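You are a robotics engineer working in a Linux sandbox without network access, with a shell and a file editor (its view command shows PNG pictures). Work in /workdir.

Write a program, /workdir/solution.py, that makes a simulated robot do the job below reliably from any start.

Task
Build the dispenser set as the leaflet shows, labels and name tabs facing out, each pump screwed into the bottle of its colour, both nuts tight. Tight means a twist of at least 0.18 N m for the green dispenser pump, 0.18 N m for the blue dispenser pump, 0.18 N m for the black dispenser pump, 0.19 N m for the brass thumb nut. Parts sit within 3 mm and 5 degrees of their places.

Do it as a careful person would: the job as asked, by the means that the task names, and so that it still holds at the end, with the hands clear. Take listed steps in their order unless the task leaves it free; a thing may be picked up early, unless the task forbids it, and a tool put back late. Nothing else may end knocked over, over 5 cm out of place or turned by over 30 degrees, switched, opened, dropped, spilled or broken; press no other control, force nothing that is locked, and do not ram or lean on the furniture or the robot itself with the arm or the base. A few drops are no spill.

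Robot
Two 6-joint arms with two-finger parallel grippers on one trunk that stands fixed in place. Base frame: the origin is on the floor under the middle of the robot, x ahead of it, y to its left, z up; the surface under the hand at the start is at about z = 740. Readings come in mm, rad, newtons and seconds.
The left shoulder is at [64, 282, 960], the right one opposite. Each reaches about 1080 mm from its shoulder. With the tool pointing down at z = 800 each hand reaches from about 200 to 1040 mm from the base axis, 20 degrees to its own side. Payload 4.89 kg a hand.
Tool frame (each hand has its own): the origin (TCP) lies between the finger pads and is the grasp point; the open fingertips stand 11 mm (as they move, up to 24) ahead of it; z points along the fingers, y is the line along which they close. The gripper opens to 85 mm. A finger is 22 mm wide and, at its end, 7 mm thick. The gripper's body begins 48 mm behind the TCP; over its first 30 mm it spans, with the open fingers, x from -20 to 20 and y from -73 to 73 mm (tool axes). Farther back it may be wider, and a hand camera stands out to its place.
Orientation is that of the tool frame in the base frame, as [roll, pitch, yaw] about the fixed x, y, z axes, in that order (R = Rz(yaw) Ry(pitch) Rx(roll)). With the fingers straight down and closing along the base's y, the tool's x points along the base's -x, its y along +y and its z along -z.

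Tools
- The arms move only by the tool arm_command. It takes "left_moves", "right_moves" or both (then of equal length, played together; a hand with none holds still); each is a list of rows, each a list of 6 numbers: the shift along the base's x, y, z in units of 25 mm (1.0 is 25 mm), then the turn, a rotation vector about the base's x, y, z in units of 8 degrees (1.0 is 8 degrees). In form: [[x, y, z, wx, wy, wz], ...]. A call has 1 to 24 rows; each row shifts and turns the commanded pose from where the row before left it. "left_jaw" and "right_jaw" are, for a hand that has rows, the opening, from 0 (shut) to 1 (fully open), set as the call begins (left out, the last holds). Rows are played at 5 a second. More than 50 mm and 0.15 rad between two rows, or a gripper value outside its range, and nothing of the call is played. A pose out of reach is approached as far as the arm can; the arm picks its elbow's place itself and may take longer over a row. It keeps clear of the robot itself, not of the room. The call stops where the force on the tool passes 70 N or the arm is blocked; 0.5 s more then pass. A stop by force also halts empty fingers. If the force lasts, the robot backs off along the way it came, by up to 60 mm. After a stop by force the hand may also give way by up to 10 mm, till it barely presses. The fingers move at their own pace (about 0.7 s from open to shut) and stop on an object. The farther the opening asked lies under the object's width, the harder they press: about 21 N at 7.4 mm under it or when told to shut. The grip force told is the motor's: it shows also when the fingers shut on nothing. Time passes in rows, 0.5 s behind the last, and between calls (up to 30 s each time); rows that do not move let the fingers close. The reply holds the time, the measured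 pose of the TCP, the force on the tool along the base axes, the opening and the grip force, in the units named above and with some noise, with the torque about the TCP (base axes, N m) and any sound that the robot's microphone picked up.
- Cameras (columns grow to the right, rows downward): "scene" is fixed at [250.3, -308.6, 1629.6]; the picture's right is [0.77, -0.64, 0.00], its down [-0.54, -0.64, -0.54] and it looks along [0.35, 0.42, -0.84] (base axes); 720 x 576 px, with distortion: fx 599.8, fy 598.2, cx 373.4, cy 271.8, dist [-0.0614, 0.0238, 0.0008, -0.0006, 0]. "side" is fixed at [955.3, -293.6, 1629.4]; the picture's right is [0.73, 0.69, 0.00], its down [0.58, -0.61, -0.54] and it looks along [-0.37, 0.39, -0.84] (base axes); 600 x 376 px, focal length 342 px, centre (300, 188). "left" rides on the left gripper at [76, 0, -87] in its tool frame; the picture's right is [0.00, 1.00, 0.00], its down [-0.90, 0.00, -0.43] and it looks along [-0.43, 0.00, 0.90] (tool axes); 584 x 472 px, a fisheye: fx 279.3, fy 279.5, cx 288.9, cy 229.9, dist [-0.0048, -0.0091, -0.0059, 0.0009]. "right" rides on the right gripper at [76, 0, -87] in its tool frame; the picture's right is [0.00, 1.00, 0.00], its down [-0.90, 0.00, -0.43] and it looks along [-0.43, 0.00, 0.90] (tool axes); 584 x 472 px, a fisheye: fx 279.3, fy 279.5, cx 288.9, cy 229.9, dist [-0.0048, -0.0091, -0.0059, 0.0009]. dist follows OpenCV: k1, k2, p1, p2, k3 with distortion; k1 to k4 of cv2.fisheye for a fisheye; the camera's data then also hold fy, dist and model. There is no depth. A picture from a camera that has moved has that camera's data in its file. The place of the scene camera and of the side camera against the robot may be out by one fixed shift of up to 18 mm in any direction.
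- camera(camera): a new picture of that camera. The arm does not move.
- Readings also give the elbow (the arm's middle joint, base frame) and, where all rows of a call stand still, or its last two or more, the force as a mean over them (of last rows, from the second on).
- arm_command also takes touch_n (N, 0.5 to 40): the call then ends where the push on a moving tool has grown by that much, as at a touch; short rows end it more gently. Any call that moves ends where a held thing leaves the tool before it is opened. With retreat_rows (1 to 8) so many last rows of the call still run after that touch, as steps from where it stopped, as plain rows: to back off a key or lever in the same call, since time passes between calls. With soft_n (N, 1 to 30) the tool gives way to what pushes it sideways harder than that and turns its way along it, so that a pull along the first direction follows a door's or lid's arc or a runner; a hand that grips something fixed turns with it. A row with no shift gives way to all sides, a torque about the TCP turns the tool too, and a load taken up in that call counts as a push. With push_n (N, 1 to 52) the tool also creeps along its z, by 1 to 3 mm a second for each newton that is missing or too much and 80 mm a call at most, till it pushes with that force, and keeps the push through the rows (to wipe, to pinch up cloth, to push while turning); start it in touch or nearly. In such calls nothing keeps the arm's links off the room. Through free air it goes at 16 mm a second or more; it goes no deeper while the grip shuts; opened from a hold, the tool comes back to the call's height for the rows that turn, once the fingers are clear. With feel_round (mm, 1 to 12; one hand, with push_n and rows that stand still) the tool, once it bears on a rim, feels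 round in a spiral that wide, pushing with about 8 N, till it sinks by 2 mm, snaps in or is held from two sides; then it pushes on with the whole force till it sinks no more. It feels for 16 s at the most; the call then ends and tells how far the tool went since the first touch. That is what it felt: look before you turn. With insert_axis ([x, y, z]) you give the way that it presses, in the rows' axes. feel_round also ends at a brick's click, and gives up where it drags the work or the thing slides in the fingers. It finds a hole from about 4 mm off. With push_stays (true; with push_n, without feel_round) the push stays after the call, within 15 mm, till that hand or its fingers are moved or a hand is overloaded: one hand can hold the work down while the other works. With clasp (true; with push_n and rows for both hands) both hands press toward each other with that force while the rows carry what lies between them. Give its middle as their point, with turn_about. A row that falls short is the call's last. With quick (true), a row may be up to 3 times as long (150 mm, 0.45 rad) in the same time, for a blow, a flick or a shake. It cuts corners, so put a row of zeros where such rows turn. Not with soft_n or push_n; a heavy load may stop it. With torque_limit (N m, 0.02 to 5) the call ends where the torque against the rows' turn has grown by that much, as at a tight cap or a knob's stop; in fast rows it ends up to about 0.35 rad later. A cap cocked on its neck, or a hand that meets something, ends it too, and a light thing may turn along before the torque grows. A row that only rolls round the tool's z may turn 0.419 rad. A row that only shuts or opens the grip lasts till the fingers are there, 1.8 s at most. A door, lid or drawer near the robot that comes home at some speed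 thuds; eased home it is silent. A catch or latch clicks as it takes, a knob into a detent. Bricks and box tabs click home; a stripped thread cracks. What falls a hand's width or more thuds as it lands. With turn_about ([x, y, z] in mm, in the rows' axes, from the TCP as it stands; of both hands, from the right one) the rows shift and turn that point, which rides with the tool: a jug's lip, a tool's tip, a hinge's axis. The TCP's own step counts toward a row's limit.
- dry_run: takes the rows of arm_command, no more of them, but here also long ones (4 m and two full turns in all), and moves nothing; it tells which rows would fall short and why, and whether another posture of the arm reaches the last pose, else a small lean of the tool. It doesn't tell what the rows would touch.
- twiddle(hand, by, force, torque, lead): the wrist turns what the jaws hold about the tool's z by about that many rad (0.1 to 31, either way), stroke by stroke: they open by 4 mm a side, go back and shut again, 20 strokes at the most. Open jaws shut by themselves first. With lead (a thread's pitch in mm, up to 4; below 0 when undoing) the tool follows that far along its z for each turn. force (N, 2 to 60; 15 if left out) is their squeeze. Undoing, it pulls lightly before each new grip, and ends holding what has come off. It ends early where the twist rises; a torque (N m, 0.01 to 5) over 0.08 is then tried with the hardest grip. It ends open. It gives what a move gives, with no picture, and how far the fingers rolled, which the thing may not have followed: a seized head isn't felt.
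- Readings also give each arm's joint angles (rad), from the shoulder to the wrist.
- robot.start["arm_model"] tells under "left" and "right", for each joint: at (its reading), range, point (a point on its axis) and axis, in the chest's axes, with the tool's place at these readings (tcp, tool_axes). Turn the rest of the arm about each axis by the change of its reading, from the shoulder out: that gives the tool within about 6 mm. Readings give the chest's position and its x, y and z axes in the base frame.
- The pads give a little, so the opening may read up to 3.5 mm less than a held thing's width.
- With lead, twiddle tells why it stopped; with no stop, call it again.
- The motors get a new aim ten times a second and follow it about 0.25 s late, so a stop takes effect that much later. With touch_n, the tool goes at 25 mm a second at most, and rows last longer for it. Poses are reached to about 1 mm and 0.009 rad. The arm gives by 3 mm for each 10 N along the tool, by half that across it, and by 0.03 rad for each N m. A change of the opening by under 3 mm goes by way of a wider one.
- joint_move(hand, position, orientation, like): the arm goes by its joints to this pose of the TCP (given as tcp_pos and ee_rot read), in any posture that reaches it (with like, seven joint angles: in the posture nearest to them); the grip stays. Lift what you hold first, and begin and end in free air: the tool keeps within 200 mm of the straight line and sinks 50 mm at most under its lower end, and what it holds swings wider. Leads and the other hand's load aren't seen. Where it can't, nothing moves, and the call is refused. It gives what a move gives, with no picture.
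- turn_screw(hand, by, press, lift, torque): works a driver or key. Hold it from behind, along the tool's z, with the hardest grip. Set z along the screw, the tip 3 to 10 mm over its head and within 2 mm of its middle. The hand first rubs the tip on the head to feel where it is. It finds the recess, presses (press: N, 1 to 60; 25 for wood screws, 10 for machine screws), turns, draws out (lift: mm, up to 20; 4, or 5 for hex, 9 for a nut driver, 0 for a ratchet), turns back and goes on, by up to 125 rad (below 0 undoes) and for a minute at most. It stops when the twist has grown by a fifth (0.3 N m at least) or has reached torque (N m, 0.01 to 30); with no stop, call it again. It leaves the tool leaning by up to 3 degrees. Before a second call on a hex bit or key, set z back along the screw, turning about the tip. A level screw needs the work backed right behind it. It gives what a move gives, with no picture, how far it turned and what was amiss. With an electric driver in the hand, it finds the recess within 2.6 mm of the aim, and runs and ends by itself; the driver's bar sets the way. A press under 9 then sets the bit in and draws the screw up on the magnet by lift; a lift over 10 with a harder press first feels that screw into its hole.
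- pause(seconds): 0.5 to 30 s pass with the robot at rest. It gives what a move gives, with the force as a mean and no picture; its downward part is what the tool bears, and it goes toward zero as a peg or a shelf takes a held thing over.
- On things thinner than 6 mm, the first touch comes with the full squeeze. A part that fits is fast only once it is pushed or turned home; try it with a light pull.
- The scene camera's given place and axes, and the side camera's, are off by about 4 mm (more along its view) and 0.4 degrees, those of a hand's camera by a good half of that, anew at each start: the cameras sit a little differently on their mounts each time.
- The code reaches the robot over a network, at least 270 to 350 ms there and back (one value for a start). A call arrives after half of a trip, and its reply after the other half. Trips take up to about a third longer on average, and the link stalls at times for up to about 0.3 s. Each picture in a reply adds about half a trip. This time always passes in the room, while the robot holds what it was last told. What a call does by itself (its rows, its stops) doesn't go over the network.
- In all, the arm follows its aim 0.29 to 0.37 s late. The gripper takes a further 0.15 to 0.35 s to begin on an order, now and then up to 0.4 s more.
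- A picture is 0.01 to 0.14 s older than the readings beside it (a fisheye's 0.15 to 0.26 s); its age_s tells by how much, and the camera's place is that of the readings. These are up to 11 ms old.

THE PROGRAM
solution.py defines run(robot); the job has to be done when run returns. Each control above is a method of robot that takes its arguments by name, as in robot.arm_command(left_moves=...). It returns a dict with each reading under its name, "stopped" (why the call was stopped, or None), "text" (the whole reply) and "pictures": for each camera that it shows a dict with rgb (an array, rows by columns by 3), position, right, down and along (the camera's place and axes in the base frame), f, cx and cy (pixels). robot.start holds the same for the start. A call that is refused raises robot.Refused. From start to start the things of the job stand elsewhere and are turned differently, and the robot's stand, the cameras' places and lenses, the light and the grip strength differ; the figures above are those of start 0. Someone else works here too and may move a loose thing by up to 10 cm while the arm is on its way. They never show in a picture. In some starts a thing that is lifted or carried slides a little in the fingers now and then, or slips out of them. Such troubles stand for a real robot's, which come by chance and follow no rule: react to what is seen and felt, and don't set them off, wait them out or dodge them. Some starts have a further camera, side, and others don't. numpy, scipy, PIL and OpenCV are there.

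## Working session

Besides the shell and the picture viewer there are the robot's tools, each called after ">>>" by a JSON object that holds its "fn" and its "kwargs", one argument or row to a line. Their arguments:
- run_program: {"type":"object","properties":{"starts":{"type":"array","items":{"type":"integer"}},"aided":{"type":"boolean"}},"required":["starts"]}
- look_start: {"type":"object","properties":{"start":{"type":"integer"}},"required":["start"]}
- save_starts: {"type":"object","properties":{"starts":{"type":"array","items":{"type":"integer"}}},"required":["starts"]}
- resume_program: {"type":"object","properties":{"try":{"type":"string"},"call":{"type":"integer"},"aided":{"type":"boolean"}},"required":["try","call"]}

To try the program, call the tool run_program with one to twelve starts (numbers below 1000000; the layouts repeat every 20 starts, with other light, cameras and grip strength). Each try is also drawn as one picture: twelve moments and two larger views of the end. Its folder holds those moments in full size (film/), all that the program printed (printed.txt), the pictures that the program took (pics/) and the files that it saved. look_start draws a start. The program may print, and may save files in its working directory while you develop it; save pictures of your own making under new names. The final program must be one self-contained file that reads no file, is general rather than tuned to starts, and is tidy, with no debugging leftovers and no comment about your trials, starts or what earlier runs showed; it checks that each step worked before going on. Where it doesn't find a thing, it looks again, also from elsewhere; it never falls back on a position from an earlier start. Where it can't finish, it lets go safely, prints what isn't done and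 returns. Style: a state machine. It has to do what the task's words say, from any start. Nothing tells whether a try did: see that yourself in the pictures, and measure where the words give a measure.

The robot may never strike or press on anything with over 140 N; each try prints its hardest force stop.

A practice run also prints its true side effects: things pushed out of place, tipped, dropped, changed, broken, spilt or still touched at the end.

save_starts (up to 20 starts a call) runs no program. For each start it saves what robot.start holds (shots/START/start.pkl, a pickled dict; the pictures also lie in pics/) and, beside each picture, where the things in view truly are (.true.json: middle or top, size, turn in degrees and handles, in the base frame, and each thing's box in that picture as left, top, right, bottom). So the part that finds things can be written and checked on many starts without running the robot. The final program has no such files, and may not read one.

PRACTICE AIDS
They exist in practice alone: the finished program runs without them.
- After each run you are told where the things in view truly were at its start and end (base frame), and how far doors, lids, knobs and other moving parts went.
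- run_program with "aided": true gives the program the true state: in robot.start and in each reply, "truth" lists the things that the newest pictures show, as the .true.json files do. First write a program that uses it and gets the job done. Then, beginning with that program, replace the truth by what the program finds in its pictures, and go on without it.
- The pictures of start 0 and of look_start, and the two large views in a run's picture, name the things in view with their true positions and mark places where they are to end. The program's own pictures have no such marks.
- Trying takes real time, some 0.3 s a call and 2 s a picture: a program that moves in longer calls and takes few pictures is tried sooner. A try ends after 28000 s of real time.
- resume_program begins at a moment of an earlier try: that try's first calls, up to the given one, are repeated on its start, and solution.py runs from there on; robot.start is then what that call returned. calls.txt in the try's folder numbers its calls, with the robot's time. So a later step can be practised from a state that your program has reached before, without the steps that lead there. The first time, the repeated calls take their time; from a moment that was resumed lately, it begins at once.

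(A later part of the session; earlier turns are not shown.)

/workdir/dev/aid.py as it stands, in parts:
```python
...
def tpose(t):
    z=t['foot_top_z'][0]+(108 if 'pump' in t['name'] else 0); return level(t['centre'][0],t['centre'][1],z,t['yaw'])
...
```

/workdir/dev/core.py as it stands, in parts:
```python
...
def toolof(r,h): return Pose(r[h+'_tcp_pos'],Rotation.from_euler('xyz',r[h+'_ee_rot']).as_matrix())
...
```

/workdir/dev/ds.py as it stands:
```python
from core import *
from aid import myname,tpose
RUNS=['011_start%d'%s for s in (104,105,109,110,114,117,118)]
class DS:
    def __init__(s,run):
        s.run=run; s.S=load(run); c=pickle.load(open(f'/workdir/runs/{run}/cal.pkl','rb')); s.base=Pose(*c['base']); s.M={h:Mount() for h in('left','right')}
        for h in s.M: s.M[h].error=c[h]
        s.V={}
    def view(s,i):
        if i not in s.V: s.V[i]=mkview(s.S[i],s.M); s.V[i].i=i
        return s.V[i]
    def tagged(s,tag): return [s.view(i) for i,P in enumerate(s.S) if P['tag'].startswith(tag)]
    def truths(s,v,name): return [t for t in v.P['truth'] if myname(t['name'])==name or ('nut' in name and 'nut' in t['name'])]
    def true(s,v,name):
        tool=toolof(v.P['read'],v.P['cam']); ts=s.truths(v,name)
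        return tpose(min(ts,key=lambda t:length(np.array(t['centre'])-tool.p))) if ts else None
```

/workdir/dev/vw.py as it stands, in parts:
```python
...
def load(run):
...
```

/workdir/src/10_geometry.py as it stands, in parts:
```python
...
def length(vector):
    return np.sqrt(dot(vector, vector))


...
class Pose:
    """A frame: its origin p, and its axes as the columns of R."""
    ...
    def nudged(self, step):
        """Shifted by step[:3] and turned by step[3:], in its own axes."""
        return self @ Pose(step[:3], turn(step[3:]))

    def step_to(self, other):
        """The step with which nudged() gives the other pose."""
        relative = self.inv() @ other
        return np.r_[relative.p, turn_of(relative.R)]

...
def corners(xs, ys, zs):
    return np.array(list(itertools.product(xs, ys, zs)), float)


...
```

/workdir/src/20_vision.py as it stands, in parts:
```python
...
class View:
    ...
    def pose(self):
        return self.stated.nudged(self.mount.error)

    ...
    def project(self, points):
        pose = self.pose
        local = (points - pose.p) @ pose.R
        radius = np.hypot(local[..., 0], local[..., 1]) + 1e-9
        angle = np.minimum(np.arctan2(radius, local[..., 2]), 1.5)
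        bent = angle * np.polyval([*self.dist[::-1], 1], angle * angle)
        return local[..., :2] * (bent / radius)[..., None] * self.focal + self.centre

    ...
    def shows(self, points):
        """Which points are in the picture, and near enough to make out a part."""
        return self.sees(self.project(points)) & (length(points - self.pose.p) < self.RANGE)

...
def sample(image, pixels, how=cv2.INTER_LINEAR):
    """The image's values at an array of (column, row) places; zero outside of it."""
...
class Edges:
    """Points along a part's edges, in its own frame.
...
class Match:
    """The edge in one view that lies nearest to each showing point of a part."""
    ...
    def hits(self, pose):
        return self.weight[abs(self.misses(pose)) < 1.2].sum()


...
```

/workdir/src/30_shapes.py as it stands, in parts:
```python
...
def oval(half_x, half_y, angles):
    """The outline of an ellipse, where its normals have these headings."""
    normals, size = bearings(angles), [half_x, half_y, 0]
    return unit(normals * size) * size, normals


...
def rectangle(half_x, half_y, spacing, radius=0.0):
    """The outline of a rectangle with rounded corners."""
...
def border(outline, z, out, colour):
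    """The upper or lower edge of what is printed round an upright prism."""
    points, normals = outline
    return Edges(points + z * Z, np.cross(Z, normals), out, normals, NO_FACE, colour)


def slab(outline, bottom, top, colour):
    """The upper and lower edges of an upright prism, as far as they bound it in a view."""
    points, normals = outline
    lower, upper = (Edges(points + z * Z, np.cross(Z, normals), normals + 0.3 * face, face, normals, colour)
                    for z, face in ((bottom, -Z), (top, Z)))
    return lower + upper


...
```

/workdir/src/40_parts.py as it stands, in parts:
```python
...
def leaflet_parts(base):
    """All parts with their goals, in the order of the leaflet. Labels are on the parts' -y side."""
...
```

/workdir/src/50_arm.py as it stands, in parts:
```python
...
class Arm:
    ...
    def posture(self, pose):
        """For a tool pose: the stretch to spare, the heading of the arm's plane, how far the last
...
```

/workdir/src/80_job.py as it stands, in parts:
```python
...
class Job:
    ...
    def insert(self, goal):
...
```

```bash
cd /workdir && for s in 104 105 109 110 114 117 118; do echo == $s; dev/lg 011 $s | awk '/STATE PUT_IN .* pump/{on=1} /STATE (CHECK|RECOVER)/{on=0} on' | grep -E "touch_n: 7|FEEL|touch_n: 3.*STOP" | cut -c1-170 | sed -E 's/ arm [lr] [0-9]+//; s/ w [0-9.]+ g [0-9.]+//' | head -12; done; echo; dev/lg 011 109 | awk '/STATE PICK black name/{on=1} on' | head -12 | cut -c1-200
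```

```text
== 104
#256 {touch_n: 7} [685,29.6,894] [-1.677] F [0,-0.4,0.9] T [-0.02,0.01,-0.02] STOP9 
#281 {touch_n: 7} [684.8,99.6,894.3] [-1.674] F [-0.3,0.2,2] T [0.08,0.03,-0.01] STOP9 
#308 {touch_n: 7} [686,173.2,902] [-1.674] F [-1,-0.1,2] T [-0.01,0.01,0.01] STOP6 
#309 {FEEL} [686.3,170.7,901.8] [-1.686] F [-0.52,-0.01,7.81] T [0,0.09,0] {went: [0.1,-2,0.1]}
#310 {touch_n: 7} [686.4,170.2,902] [-1.677] F [0,0.7,1.4] T [0.01,0.04,-0.02] STOP3 
#311 {FEEL} [685.6,168.6,895.1] [-1.679] F [-0.53,1.09,6.24] T [-0.02,0,0.01] STOP3 it sank and bears again,or is held from two sides
== 105
#245 {touch_n: 7} [685.2,-22.5,895.1] [-1.67] F [-1.1,0,0.2] T [-0.01,0.04,-0.04] STOP9 
#268 {touch_n: 7} [684.6,49.1,902.1] [-1.674] F [-0.1,0.3,0.4] T [-0.01,0.03,0.02] STOP6 
#269 {FEEL} [687.5,49.6,902] [-1.688] F [-0.03,0.24,7.7] T [0.1,-0.01,0.03] {went: [2.4,0,0]}
#270 {touch_n: 7} [686.4,48.8,894.9] [-1.679] F [-0.3,0,-0.8] T [0.01,0,-0.01] STOP4 
#292 {touch_n: 7} [684.6,121.7,894.6] [-1.677] F [-1,-0.5,1.1] T [0,-0.01,0.01] STOP9 
== 109
#268 {touch_n: 7} [635.4,-22.5,896.7] [-1.67] F [0.5,1.3,2.8] T [0.02,0.05,0] STOP9 
#292 {touch_n: 7} [635.1,50,895.5] [-1.679] F [0,0.9,0.6] T [0.04,0.01,-0.01] STOP9 
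#314 {touch_n: 7} [636.7,121.8,899.8] [-1.677] F [-0.5,-0.5,-1.5] T [0.03,0.13,0.01] STOP6 
#315 {FEEL} [637.4,124,893.2] [-1.688] F [-1.07,-0.18,7.61] T [-0.06,0.16,0.05] {went: [0.6,2.2,-0.1]}
== 110
#265 {touch_n: 7} [735.7,-21.8,902] [-1.672] F [0.1,0.3,1.2] T [0.02,0.03,0] STOP6 
#266 {FEEL} [738.1,-21.4,901.7] [-1.682] F [-0.46,-0.19,7.78] T [0.02,0.11,0.04] {went: [2.2,0.1,0]}
#267 {touch_n: 7} [738,-20.9,901.3] [-1.675] F [-1.3,-0.5,-0.1] T [0.03,0,-0.01] STOP4 
#268 {FEEL} [739.8,-21.2,901.2] [-1.684] F [-0.26,-0.45,7.75] T [-0.03,0.1,0.01] {went: [2.1,0.4,0]}
#269 {touch_n: 7} [740,-20.9,901.3] [-1.676] F [-0.5,0.7,1.1] T [-0.04,0.03,-0.03] STOP3 
#270 {FEEL} [738,-20.7,900.8] [-1.651] F [-0.81,-0.26,7.79] T [-0.06,0.05,0] {went: [-2,0.3,-0.2]}
#312 {touch_n: 7} [734.9,50,894.7] [-1.674] F [-0.5,-0.4,1.2] T [0,-0.02,-0.01] STOP8 
#341 {touch_n: 7} [735.4,117.4,901.8] [-1.679] F [-0.3,-0.2,1.4] T [0,0.02,-0.01] STOP6 
#342 {FEEL} [738.2,117.5,901.8] [-1.679] F [-0.39,0.11,7.86] T [0.11,0.13,0.02] {went: [2.6,-0.2,0.1]}
#343 {touch_n: 7} [738.2,117.5,900.8] [-1.679] F [0.2,-0.4,-0.6] T [-0.04,0.08,0.01] STOP4 
#344 {FEEL} [737.1,120.4,893.7] [-1.665] F [-1.23,0.07,7.74] T [-0.11,0.05,-0.04] {went: [-0.8,2.3,-0.6]}
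== 114
#276 {touch_n: 7} [635.3,-172.2,891.9] [-1.674] F [-0.5,0,2.3] T [0.01,0.08,0.01] STOP9 
#299 {touch_n: 7} [635.8,-99.8,894.8] [-1.679] F [-0.3,0.4,1.2] T [-0.01,0.03,0] STOP8 
#323 {touch_n: 7} [635.2,-28.6,894.8] [-1.674] F [-0.2,0.3,1.6] T [0.03,0.03,-0.03] STOP9 
== 117
#256 {touch_n: 7} [785,-21.3,895.1] [-1.677] F [-0.5,-0.4,2] T [-0.01,0,-0.02] STOP9 
#279 {touch_n: 7} [784.9,45.7,894.2] [-1.679] F [-0.5,0.1,1.6] T [0,0.02,0.01] STOP9 
== 118
#242 {touch_n: 7} [684.6,27.9,895.1] [-1.675] F [0.3,-0.3,1.5] T [-0.03,0.03,0.02] STOP9 
#263 {touch_n: 7} [685.2,100.3,894.1] [-1.677] F [0.6,0,1.1] T [-0.01,0,0.03] STOP9 
#291 {touch_n: 7} [684.5,168.3,893.8] [-1.676] F [0.2,0.5,1.5] T [0,0.08,-0.03] STOP9 

#343 STATE PICK black name tab 701.6 479
#343 TRUTH black name tab [355,256,759] -95.0 0 [745,773]
#344 arm l 18 {jaw: 0.8} [347.5,255,857.5] [3.056] w 68.0 g 0.0 F [-0.7,1,-0.9] T [-0.02,-0.02,0.01] 
#346 shot 72 left over black name tab
#347 arm l 2 [347.6,255,857.6] [3.056] w 68.0 g 0.1 F [0,-1,0.3] T [-0.01,0.02,-0.02] 
#348 arm l 8 {touch_n: 5} [347.6,255,857.6] [3.056] w 68.0 g 0.1 F [0.6,-0.4,0] T [0.01,-0.01,0.01] 
#348 SETBACK the fingers met something over the black name tab
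#348 STATE RECOVER black name tab 711.4 484
#348 TRUTH black name tab [355,256,759] -95.0 0 [745,773]
#350 shot 73 left RECOVER black name tab
#350 TRUTH recover black name tab [355,256,759] -95.0 0 [745,773]
#351 arm l 3 {jaw: 0.89} [347.6,255,857.6] [3.056] w 76.4 g 0.1 F [-0.08,-0.08,-0.07] T [0.02,-0.01,0] 
```

```bash
cd /workdir && python3 - <<'E'
import sys; sys.path.insert(0,'dev')
from core import *
S=load('011_start109')
st=pickle.load(open('shots/9/start.pkl','rb'))
class R: start=st
A=Arm(R,'left'); print(np.degrees(st['arm_model']['left']['range']).T, A.hand_length,A.wrist_link,A.wrist_offset,Arm(R,'right').wrist_offset)
for i in (68,71,72,73):
    r=S[i]['read']; p=toolof(r,'left'); po=A.posture(p); print(S[i]['tag'],p,np.degrees(r['left_joint angles']),r['left_elbow'],np.round(po[:3]),(po.joints-A.shoulder).round().tolist())
import glob
rows=[]
for run in glob.glob('runs/011_*'):
    for P in load(run[5:]):
        h=P['cam']; r=P['read']; a=Arm(R,h); po=a.posture(toolof(r,h)); rows.append((round(a.full_stretch-po.spare),round(length((po.joints[2]-a.shoulder)[:2])),round(np.degrees(r[h+'_joint angles'][3])),h,run[-3:],P['tag']))
for x in sorted(set(rows))[:14]: print(x)
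E
grep -n "#344\|#347" runs/011_start109/log.txt | cut -c1-300; sed -n 344,346p runs/011_start109/calls.txt | cut -c1-400
```

```text
[[-170.  -95.    0.    2.  -66. -170. -175.]
 [ 170.  112.    0.  164.  273.  170.  175.]] 242.0006 99.97796000000001 -133.97818 134.01927000000003
over drip trough [351.0, 148.2, 800.8] yaw -177.7 tilt 162.0 [ 29.22  13.12   0.   147.48 176.13  99.12  30.19] [139.1, 367.8, 1374.2] [586. -29.  30.] [[0.0, 0.0, 0.0], [39.0, -22.0, 408.0], [198.0, -110.0, 44.0], [132.0, -227.0, 44.0], [217.0, -274.0, 71.0]]
CHECK drip trough [581.3, 159.7, 828.8] yaw -179.9 tilt 161.8 [ 15.18  24.29   0.   120.09 161.98  94.6   14.5 ] [225.0, 365.7, 1347.7] [408. -15.  15.] [[0.0, 0.0, 0.0], [149.0, -40.0, 385.0], [389.0, -106.0, 68.0], [354.0, -235.0, 68.0], [446.0, -260.0, 99.0]]
over black name tab [347.6, 255.0, 857.6] yaw 175.1 tilt 158.5 [  6.42 -12.32   0.   159.4  168.62  90.53   1.38] [-30.6, 422.7, 1372.1] [667.  -6.   1.] [[0.0, 0.0, 0.0], [-165.0, 19.0, 374.0], [122.0, -14.0, 86.0], [107.0, -147.0, 86.0], [199.0, -157.0, 123.0]]
RECOVER black name tab [347.6, 255.0, 857.6] yaw 175.1 tilt 158.5 [  6.42 -12.32   0.   159.4  168.62  90.53   1.38] [-30.6, 422.7, 1372.1] [667.  -6.   1.] [[0.0, 0.0, 0.0], [-165.0, 19.0, 374.0], [122.0, -14.0, 86.0], [107.0, -147.0, 86.0], [199.0, -157.0, 123.0]]
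(150, 121, 159, 'left', '109', 'RECOVER black name tab')
(150, 121, 159, 'left', '109', 'over black name tab')
(150, 123, 159, 'left', '109', 'RECOVER black name tab')
(150, 123, 159, 'left', '109', 'over black name tab')
(162, 162, 158, 'left', '109', 'held green name tab')
(164, 156, 157, 'right', '114', 'held left nut')
(168, 161, 157, 'left', '109', 'over green name tab')
(176, 155, 156, 'right', '114', 'over left nut')
(178, 99, 155, 'left', '104', 'round black bottle')
(202, 201, 152, 'left', '109', 'RECOVER blue name tab')
(202, 201, 152, 'left', '109', 'held blue name tab')
(207, 207, 151, 'left', '104', 'held drip trough')
(208, 201, 151, 'left', '109', 'over blue name tab')
(208, 203, 151, 'left', '109', 'over blue name tab')
439:#344    arm l 18 {'left_jaw': 0.8} [347.5, 255.0, 857.5] [3.141, 0.375, 3.056] w 68.0 g 0.0 F [-0.7, 1.0, -0.9] T [-0.02, -0.02, 0.01]  
441:#347    arm l 2  [347.6, 255.0, 857.6] [3.141, 0.375, 3.056] w 68.0 g 0.1 F [0.0, -1.0, 0.3] T [-0.01, 0.02, -0.02]  
344 707.1 s arm_command
345 708.5 s pause
346 708.8 s camera
```

```bash
cd /workdir && dev/lg 011 109 | awk '/STATE PICK blue name/{on=1} on' | head -9 | cut -c1-160;  dev/lg 011 109 | awk '/STATE PICK black name/{on=1} on' | sed -n 13,40p | grep " arm" | cut -c1-130; for s in 107 112 103 102; do dev/lg 011 $s | grep -m1 -B3 SETBACK | cut -c1-130; done
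```

```text
#389 STATE PICK blue name tab 784.9 527
#389 TRUTH blue name tab [435,248,759] -95.0 0 [745,773]
#390 arm l 22 {jaw: 0.8} [429,249.8,828.6] [3.051] w 68.0 g 0.1 F [-0.5,0.2,-0.4] T [-0.02,0.04,0.01] 
#392 shot 85 left over blue name tab
#393 arm l 2 [429.1,249.5,813.3] [3.051] w 68.0 g 0.0 F [0,-0.4,-1.1] T [-0.02,0.01,-0.02] 
#394 arm l 6 {touch_n: 5} [429.4,249.3,784.8] [3.051] w 68.0 g 0.2 F [-0.2,0.9,0.5] T [0.02,-0.02,-0.02] 
#394 SETBACK the fingers met something over the blue name tab
#394 STATE RECOVER blue name tab 796.6 532
#394 TRUTH blue name tab [435,248,759] -95.0 0 [745,773]
#352 arm l 2 [348.6,253.8,907.8] [3.056] w 76.4 g 0.1 F [0.2,0.5,0.8] T [-0.01,-0.04,0.01] 
#353 arm l 3 {jaw: 1.0} [352.7,255,927.3] [-3.141] w 84.7 g 0.0 F [-0.1,0.7,0] T [0.04,0.03,0.02] 
#356 arm l 13 {jaw: 1.0} [350.2,259.9,913.6] [-1.924] w 84.7 g 0.0 F [0.5,-0.1,0.3] T [0,-0.02,0.01] 
#359 arm l 22 {jaw: 1.0} [350.8,250.5,899.6] [1.918] w 84.7 g 0.1 F [-0.2,-1.2,-0.6] T [0.03,-0.01,0.01] 
#362 arm l 13 {jaw: 0.8} [348.1,256.2,861.1] [3.053] w 68.3 g 0.1 F [0,-0.4,-0.8] T [0.01,-0.01,-0.01] 
#365 arm l 2 [348.2,256.2,861.2] [3.053] w 68.3 g 0.2 F [-0.4,0.1,0.3] T [0.01,0.03,-0.01] 
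#366 arm l 9 {touch_n: 5} [348.1,256.2,861.2] [3.053] w 68.3 g 0.0 F [0.1,-0.8,0.3] T [-0.02,-0.03,-0.02] 
#369 arm l 3 {jaw: 0.9} [348.1,256.2,861.2] [3.053] w 76.6 g 0.0 F [-0.04,0.34,-0.3] T [0,-0.02,0.03] 
#370 arm l 2 [347.9,254.9,909.5] [3.053] w 76.6 g 0.0 F [-0.4,-0.9,0.7] T [0.01,-0.02,0.04] 
#371 arm l 3 {jaw: 1.0} [353.1,256.1,930.8] [-3.14] w 84.7 g 0.0 F [-0.3,0,0.7] T [0.03,-0.01,0.02] 
#374 arm l 13 {jaw: 1.0} [351.4,261.5,914.9] [-1.925] w 84.7 g 0.0 F [0.3,-0.2,-0.4] T [-0.04,0.04,0.02] 
#31 arm l 13 {jaw: 0.0} [740.2,-98.6,820.2] [1.831] w 0.0 g 32.1 F [-0.5,0.1,-0.3] T [0,0,-0.01] 
#33 shot 10 left SURVEY 
#34 arm l 5 [739,-98,935.2] [1.831] w 0.0 g 32.4 F [1,-0.8,-0.7] T [-0.02,0.02,0] 
#34 SETBACK the left hand has no clear way
#31 arm l 13 {jaw: 0.0} [789,-50.2,820] [1.829] w 0.2 g 21.1 F [0.3,0,0] T [0,0.02,-0.01] 
#33 shot 10 left SURVEY 
#34 arm l 5 [788.2,-51.8,935.1] [1.829] w 0.2 g 20.9 F [-0.4,-0.3,0] T [0,-0.02,0.01] 
#34 SETBACK the left hand has no clear way
#63 STATE CHOOSE 121.5 81
#63 STATE PICK black bottle 121.5 82
#63 TRUTH lotion bottle [737,445,804] 17.0 0 [740,868]
#63 SETBACK the right hand has no clear way
#189 STATE PICK left nut 407.1 293
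#189 TRUTH brass thumb nut [616,-234,747] 153.0 0 [740,754]
#189 TRUTH brass thumb nut [614,-407,747] 84.0 0 [740,754]
#189 SETBACK the right hand has no clear way
```

```bash
cd /workdir && dev/lg 011 109 | awk '/STATE PICK blue name/{on=1} on' | grep -E " arm|STATE|SETB" | sed -n 12,48p | cut -c1-100 | sed -E 's/ g [0-9.]+ F.*//'; dev/lg 011 104 | awk '/STATE PICK blue name/{on=1} on' | grep " arm" | head -5 | cut -c1-100
```

```text
#405 arm l 22 {jaw: 1.0} [431.7,244.1,871.3] [1.918] w 85.0
#407 STATE PICK blue name tab 818.3 545
#408 arm l 13 {jaw: 0.8} [431.9,250.3,818.5] [3.056] w 68.0
#411 arm l 2 [429.6,248.2,807.3] [3.056] w 68.0
#412 arm l 6 {touch_n: 5} [429,248.7,779.8] [3.056] w 68.0
#413 arm l 3 {jaw: 0.0} [429,248.8,779.9] [3.056] w 53.8
#416 arm l 2 [428.3,248.2,802.5] [3.056] w 53.8
#416 STATE PUT_IN blue name tab 834.0 556
#417 arm l 13 [550.6,51.3,817.8] [3.142] w 53.8
#420 arm l 1 [550.9,50.4,812.4] [3.14] w 53.8
#421 arm l 3 [551.7,49.5,812.4] [3.14] w 53.8
#422 arm l 3 [551.4,49,811.3] [3.14] w 53.8
#423 arm l 3 [551.3,49,810.1] [3.14] w 53.8
#424 arm l 3 [551.4,48.9,810.2] [3.14] w 53.8
#425 arm l 3 [551.3,49.5,811.4] [3.14] w 53.8
#426 arm l 6 {touch_n: 7} [551,50.3,796.7] [3.14] w 53.8
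#427 arm l 3 {jaw: 0.7} [551,50.4,796.7] [3.14] w 59.7
#428 arm l 5 [552.2,50,835.4] [3.14] w 59.7
#428 STATE CHECK blue name tab 855.0 571
#430 STATE CHOOSE blue name tab 856.4 572
#430 STATE PICK green name tab 856.4 572
#431 arm l 18 {jaw: 0.8} [389.1,253.1,821.1] [3.058] w 67.9
#434 arm l 2 [388.7,253.6,806.8] [3.058] w 67.9
#435 arm l 6 {touch_n: 5} [390,251.9,779.3] [3.058] w 67.9
#436 arm l 3 [389.4,252.8,779.4] [3.058] w 67.9
#437 arm l 3 {jaw: 0.0} [389.4,252.8,779.4] [3.058] w 53.8
#440 arm l 2 [387.8,253.5,799.7] [3.058] w 53.8
#440 STATE PUT_IN green name tab 874.8 583
#441 arm l 10 [550.2,121.7,816.2] [3.141] w 53.8
#444 arm l 1 [551.1,121.8,810.6] [3.141] w 53.8
#445 arm l 3 [552.6,123,810.2] [3.141] w 53.8
#446 arm l 3 [552.3,121.7,810.3] [3.141] w 53.8
#447 arm l 3 [551.2,121.2,810.7] [3.141] w 53.8
#448 arm l 3 [552.4,121.7,810.8] [3.141] w 53.8
#449 arm l 3 [551.5,121.4,811.2] [3.141] w 53.8
#450 arm l 6 {touch_n: 7} [551.1,121.9,796.4] [3.141] w 53.8
#451 arm l 3 {jaw: 0.7} [551.1,121.9,796.4] [3.141] w 60.2
#360 arm r 20 {jaw: 0.8} [579.5,358.7,816.8] [-2.899] w 68.0 g 0.1 F [0.2,-0.2,-0.5] T [-0.03,0.02,-
#363 arm r 2 [577.9,358.1,803.4] [-2.899] w 68.0 g 0.1 F [0.2,0.1,0.4] T [0.03,0.01,-0.04] 
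#364 arm r 5 {touch_n: 5} [577.3,359,778.6] [-2.899] w 68.0 g 0.1 F [-0.4,0.3,0] T [0.02,0,-0.01] 
#365 arm r 3 {jaw: 0.0} [577.2,359,778.7] [-2.899] w 53.8 g 27.3 F [0.13,-0.16,0.22] T [-0.02,0.01,0
#368 arm r 2 [577.3,359,800.3] [-2.899] w 53.8 g 27.6 F [-0.6,0.5,-0.7] T [0.01,0.01,0.05] 
```

```bash
cd /workdir && cat > dev/f2.py <<'E'
from ds import *
import collections
R=collections.defaultdict(list)
def stripe(p,T,vs):
    e=border(oval(24.8,19.6,np.arange(-135,-44,5)),74.3,-Z,p.colour); o=[]
    for k in(0,180):
        Q=T.nudged([0,0,0,0,0,k]); ms=[Match(e,Q,v,2) for v in vs]; o+=[sum(m.hits(Q) for m in ms),sum(m.expected for m in ms)]
    return o
def letter(T,v,side):
    g=[sample(v.smooth,v.project(T.at(corners(np.arange(-20,20.1,.5),[2.5*side],zs)))).mean(1).reshape(-1,len(zs)) for zs in((17.5,19,20.5),)][0]
    return (g-cv2.blur(g,(1,15))).std()/(g.mean()+.05)
for r in RUNS:
    D=DS(r)
    for p in leaflet_parts(D.base):
        k=type(p).__name__+(' black' if p.colour=='black' else '')
        if isinstance(p,Bottle):
            vs=D.tagged('round '+p.name); f=Fit(p.edges,D.true(vs[0],p.name),vs,[3,3,0,0,0,10]); s=stripe(p,f.pose,vs); R[k,'round'].append([f.best_quality,f.doubt[5],s[0]/max(s[1],1) if s[1]>5 else np.nan,s[2]/max(s[3],1) if s[3]>5 else np.nan,s[1]+s[3]])
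            vs=D.tagged('front '+p.name); T=D.true(vs[0],p.name); f=Fit(p.edges,p.goal,vs,[2,2,0,0,0,10]); s=stripe(p,f.pose,vs); R[k,'front'].append([f.best_quality,s[0]/s[1],*T.step_to(f.pose)[[0,1,5]]])
        if isinstance(p,Tab):
            for v in D.tagged('round')+D.tagged('over '+p.name):
                T=D.true(v,p.name)
                if T and v.shows(T.at(19*Z)):
                    e=T.inv().at(v.pose.p)
                    if abs(e[1])/length(e)>.55 and length(e)<300: R[k,'letter',e[1]<0,'over' in v.P['tag']].append([letter(T,v,np.sign(e[1]))])
        ov=D.tagged('over '+p.name)[-1:]
        if not ov: continue
        T=D.true(ov[0],p.name); f=Fit(p.edges,T.nudged([1.5,-1.5,0,0,0,0]),ov,[3,3,0,0,0,10*(k!='Nut')],(8,5,3,2,2)); R[k,'over'].append([f.best_quality,f.expected,max(f.doubt[:2]),*T.step_to(f.pose)[[0,1,5]]])
        h=D.tagged('held '+p.name)[-1:]; u=D.tagged('PUT_IN '+p.name)[-1:]; c=D.tagged('CHECK '+p.name)[-1:]
        if not c: continue
        sp=[3,1,3,2,6,2]; fr=lambda v:v.tool.nudged([0,0,15,0,0,0])
        f0=Fit(p.edges,T,h,sp,frame=fr(h[0])); H=h[0].tool.inv()@f0.pose
        f1=Fit(p.edges,u[0].tool@H,u,sp,(12,8,5,3,2,2),frame=fr(u[0])); d=Pose().step_to(fr(u[0]).inv()@f1.pose@f0.pose.inv()@fr(h[0]))
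        R[k,'hold'].append([f0.quality,f1.quality,f1.expected,*d])
        T=D.true(c[0],p.name); f=Fit(p.edges,T,c,[.5,.5,4,3,3,5*(k!='Nut')]); R[k,'check'].append([f.quality,f.pose.p[2]-T.p[2],f.pose.tilt])
for k in sorted(R,key=lambda k:(k[1],k)): a=np.array(R[k],float); print(*k,len(a),np.nanmin(a,0),np.nanmax(a,0))
E
python3 dev/f2.py | sed -E 's/ +/ /g'
```

```text
Bar check 7 [ 0.88 -1.16 0.17] [0.94 0.32 1.13]
Bottle check 14 [ 0.7 -0.46 0.15] [0.75 0.09 0.52]
Bottle black check 7 [ 0.2 -0.17 0.13] [0.71 0.22 0.57]
Nut check 14 [ 0.93 -0.23 0.4 ] [1. 1.51 3.1 ]
Pump check 13 [ 0.79 -1.45 0.21] [0.92 0.64 1.45]
Pump black check 6 [ 0.72 -0.61 0.07] [0.86 0.72 0.62]
Tab check 14 [0.94 0.63 1.49] [1. 2.58 5.65]
Tab black check 6 [0.46 0.37 0.66] [0.97 1.8 6.83]
Trough black check 7 [ 0.78 -0.37 6.2 ] [ 0.96 1. 11.26]
Bottle front 14 [ 0.91 1. -0.43 -0.75 -2.72] [0.98 1. 0.56 2.82 0.8 ]
Bottle black front 7 [ 0.89 1. -0.35 0.02 -1.88] [0.93 1. 0.79 2.09 0.92]
Bar hold 7 [ 0.85 0.76 95. -0.12 -0.28 -0.76 -0.6 -0.19 -0.21] [ 0.94 0.89 115. 0.54 0.16 0.23 0.14 0.38 0.04]
Bottle hold 14 [ 1. 1. 26. -0.38 -0.22 0.18 -0.31 -0.26 -0.14] [ 1. 1. 26. 0.19 0.36 0.69 0.07 0.51 0.18]
Bottle black hold 7 [ 0.85 0.67 26. -0.25 -0.18 -0.09 -0.19 -0.06 -0.1 ] [ 1. 1. 27. 0.26 0.42 0.48 0.18 0.63 0.19]
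Nut hold 14 [ 1. 0.95 18. -1.23 -0.5 -0.65 -0.12 -1.15 -0.02] [ 1. 1. 20. 0.29 0.45 0.85 0.34 2.03 0.05]
Pump hold 13 [ 0.82 0.82 55. -1.84 -1.49 -0.8 -0.48 -0.65 -0.25] [ 0.9 0.9 58. 1.89 1.3 1.02 0.23 0.4 0.26]
Pump black hold 6 [ 0.83 0.75 55. -1.68 -1.34 -3.45 -0.35 -0.13 -0.61] [ 0.89 0.88 58. 1.66 1.41 0.32 0.13 0.68 0.21]
Tab hold 14 [ 0.53 0.03 28. -0.25 -0. -10.77 -0.53 -2.38 -0.45] [ 0.93 1. 32. 9.73 0.02 2.07 0.58 24.98 0.66]
Tab black hold 6 [ 0.81 0.31 28. -1.38 -0. -1.66 -0.33 -2.96 -0.27] [ 1. 0.48 33. 1.75 0. 1.18 0.21 6.13 0.48]
Trough black hold 7 [ 0.86 0.77 107. -1.88 -0.1 -0.67 -1.59 1.37 -0.56] [ 0.99 0.89 111. -0.02 1.1 3.69 1.55 5.03 0.62]
Tab letter False False 4 [0.01] [0.16]
Tab letter True False 1 [0.05] [0.05]
Tab letter True True 15 [0.08] [0.18]
Tab black letter False False 1 [0.01] [0.01]
Tab black letter True True 7 [0.39] [0.57]
Bar over 7 [ 0.9 141. 0.12 -0.89 -0.35 -0.53] [ 0.96 147. 0.15 1.05 1.03 0.34]
Bottle over 14 [ 0.68 20. 1.09 -0.81 -1.22 -2.3 ] [ 0.75 24. 1.5 0.56 0. 2.46]
Bottle black over 7 [ 0.62 22. 1.35 -0.56 -0.84 -1.48] [ 0.73 24. 1.47 0.46 -0.44 0.99]
Nut over 14 [ 0.81 42. 0.15 -0.93 -0.57 0. ] [ 1. 42. 0.19 0.85 0.88 0. ]
Pump over 13 [ 0.87 78. 0.16 -0.88 -1. -0.61] [ 0.94 78. 0.17 0.63 1.23 0.16]
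Pump black over 7 [ 0.89 78. 0.15 -1.18 -0.81 -0.08] [ 0.92 78. 0.17 0.46 1.09 0.3 ]
Tab over 14 [ 0.9 50. 0.16 -0.77 -0.57 -0.58] [ 1. 50. 0.19 0.89 0.51 0.42]
Tab black over 7 [ 0.96 50. 0.16 -0.56 -1.28 -0.25] [ 1. 50. 0.23 0.67 0.54 0.46]
Trough black over 7 [ 0.94 121. 0.18 -0.76 -0.7 -0.35] [ 1. 122. 0.21 0.65 0.8 0.32]
Bottle round 14 [ 0.8 1.32 0.71 0. 32. ] [ 0.87 1.63 1. 0. 45. ]
Bottle black round 7 [ 0.79 1.32 0.33 0. 32. ] [ 0.86 1.53 1. 0.07 45. ]
```

```bash
cd /workdir && python3 - <<'E' | sed -E 's/ +/ /g'
import sys; sys.path.insert(0,'dev')
from ds import *
for r in RUNS:
    D=DS(r)
    for h in('left','right'):
        A=[];b=[]
        for P in D.S:
            if P['cam']==h: T=toolof(P['read'],h); A.append(np.c_[T.R,np.eye(3)]); b.append(np.array(P['position'])-T.p)
        A=np.vstack(A);b=np.concatenate(b); x=np.linalg.lstsq(A,b,rcond=None)[0]; print(r[-3:],h,x,(A@x-b).std().round(2),abs(A@x-b).max().round(2))
E
```

```text
104 left [ 75.66 0.01 -87.01 -0.01 -0.12 -0.24] 0.17 0.46
104 right [ 75.76 -0.08 -86.79 0.77 0.1 0.14] 0.17 0.4
105 left [ 75.66 0.03 -87.11 -0.13 0.01 -0.37] 0.16 0.43
105 right [ 75.66 -0.03 -87.23 -0.27 -0.79 -0.26] 0.17 0.42
109 left [ 75.66 0.02 -87.13 -0.04 -0.08 -0.3 ] 0.17 0.45
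109 right [ 75.69 -0.06 -86.46 0.34 -0.41 0.5 ] 0.14 0.39
110 left [ 75.73 -0.03 -87.09 0.09 -0.07 -0.3 ] 0.16 0.43
110 right [ 75.63 0. -87.23 0.67 0.43 -0.25] 0.16 0.52
114 left [ 75.69 -0.02 -87.01 -0.09 -0.08 -0.29] 0.17 0.47
114 right [ 75.74 -0.05 -86.89 0.48 -0.81 0.08] 0.18 0.45
117 left [ 75.72 0.03 -86.91 0.09 -0. -0.16] 0.16 0.4
117 right [ 76. 0.01 -86.83 0.22 0.85 -0.13] 0.15 0.41
118 left [ 75.67 -0.04 -87.17 0.07 0.15 -0.42] 0.18 0.49
118 right [ 75.64 -0.02 -87.37 -0.68 0.69 -0.49] 0.15 0.41
```

```bash
cd /workdir && cat > dev/f3.py <<'E'
from ds import *
import collections
R=collections.defaultdict(list)
def label(c,n,A=52.5):
    e=border(oval(24.8,19.6,np.arange(-135,-44,7.5)),74.3,-Z,c)
    P,N=oval(24.7,19.5,np.repeat([-90-A,-90+A],n)); side=np.repeat([-1,1],n)[:,None]
    return e+Edges(P+np.tile(np.linspace(75.4,76.2,n),2)[:,None]*Z,Z,np.cross(Z,N)*side,N,NO_FACE,c)
for r in RUNS+['010_start1']:
    D=DS(r)
    for p in leaflet_parts(D.base):
        k=type(p).__name__+(' black' if p.colour=='black' else '')
        if isinstance(p,Bottle):
            for nm,vs in(('rev',D.tagged('REVIEW')),('front',D.tagged('front '+p.name)),('round',D.tagged('round '+p.name)),('fronts',D.tagged('front green bottle')+D.tagged('front blue bottle') if p.colour!='green' else [])):
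                if not vs: continue
                T=D.true(vs[0],p.name)
                for n in(0,8):
                    f=Fit(p.edges+label(p.colour,n) if n else p.edges,T.nudged([0,0,0,0,0,4]),vs,[2,2,1,0,0,10]); R['yaw',nm,n].append([f.best_quality,*T.step_to(f.pose)[[0,1,2,5]]])
        h=D.tagged('held '+p.name)[-1:]; u=D.tagged('PUT_IN '+p.name)[-1:]
        if not u or r.startswith('010'): continue
        e=p.edges if not isinstance(p,Tab) else slab(rectangle(26.6,2.55,3),0.5,27.3,p.colour)
        fr=lambda v:v.tool.nudged([0,0,15,0,0,0]); t=min(D.truths(u[0],p.name),key=lambda t:length(t['centre']-u[0].tool.p)); T=tpose(t)
        T.p[2]=t['centre'][2]-t['size'][2]/2+108*isinstance(p,Pump)
        f=Fit(e,T,u,[3,1,3,2,6,2],(12,8,5,3,2,2),frame=fr(u[0])); d=u[0].tool.R.T@(f.pose.p-T.p)
        R['hand',k,0].append([f.quality,*d,f.pose.tilt,t['tilt']])
for k in sorted(R): a=np.array(R[k],float); print(*k,len(a),'mean',a.mean(0),'sd',a.std(0),'minq',a[:,0].min().round(2),'max',abs(a).max(0)[-2:])
E
python3 dev/f3.py | sed -E 's/ +/ /g'
```

```text
hand Bar 0 7 mean [ 0.85 0.73 -0.21 -0.22 0.34 0. ] sd [0.05 0.39 0.32 0.43 0.23 0. ] minq 0.76 max [0.65 0. ]
hand Bottle 0 14 mean [ 1. -0.21 0.37 0.43 0.45 0.14] sd [0. 1.13 0.24 0.25 0.39 0.35] minq 1.0 max [1.6 1. ]
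hand Bottle black 0 7 mean [0.9 0.95 0.2 0.28 0.84 0.14] sd [0.1 1.02 0.23 0.24 0.1 0.35] minq 0.69 max [0.95 1. ]
hand Nut 0 14 mean [ 0.99 0.1 0.06 -0.38 0.77 0.57] sd [0.02 0.45 0.5 0.5 0.33 0.49] minq 0.94 max [1.46 1. ]
hand Pump 0 13 mean [ 0.86 0.3 -0.01 -0.65 0.77 0. ] sd [0.03 0.95 0.57 0.59 0.43 0. ] minq 0.82 max [1.92 0. ]
hand Pump black 0 7 mean [ 0.81 0.4 -0.19 -0.82 0.82 0.14] sd [0.05 1.03 0.7 0.47 0.36 0.35] minq 0.73 max [1.52 1. ]
hand Tab 0 14 mean [ 1. -0.6 -0.05 -0.1 1.14 0. ] sd [0. 0.53 0.11 0.52 0.76 0. ] minq 1.0 max [3.11 0. ]
hand Tab black 0 6 mean [ 0.96 0.9 0. -2.24 4.32 0. ] sd [0.06 1.06 0.08 1.71 3.07 0. ] minq 0.88 max [9.1 0. ]
hand Trough black 0 7 mean [ 0.83 -0.93 0.32 0.89 2.44 1.14] sd [0.05 0.56 0.26 0.7 1.35 0.35] minq 0.75 max [5.62 2. ]
yaw front 0 24 mean [ 0.93 0.22 0.32 -0.09 1.26] sd [0.03 0.34 0.6 0.21 0.95] minq 0.88 max [0.46 3.11]
yaw front 8 24 mean [ 0.95 0.12 -0.15 0.13 0.13] sd [0.02 0.32 0.59 0.3 0.6 ] minq 0.93 max [0.54 1.17]
yaw fronts 0 16 mean [ 0.95 0.19 0.14 -0.03 2.12] sd [0.02 0.34 0.58 0.29 0.94] minq 0.92 max [0.61 4.56]
yaw fronts 8 16 mean [ 0.95 0.13 0.18 -0.02 0.6 ] sd [0.01 0.33 0.48 0.34 0.53] minq 0.94 max [0.68 1.34]
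yaw rev 0 24 mean [ 0.83 0.11 0.37 -0.06 0.61] sd [0.09 0.38 0.4 0.32 1.14] minq 0.55 max [0.67 2.75]
yaw rev 8 24 mean [ 0.88 0.09 -0.1 0.04 0.23] sd [0.05 0.36 0.47 0.31 0.58] minq 0.77 max [0.53 1.66]
yaw round 0 21 mean [ 0.84 -0. -0.01 0.02 0.27] sd [0.02 0.35 0.28 0.42 0.77] minq 0.79 max [0.84 2.25]
yaw round 8 21 mean [ 0.84 0.01 -0.05 -0.01 0.1 ] sd [0.04 0.35 0.28 0.41 0.67] minq 0.74 max [0.86 1.17]
```

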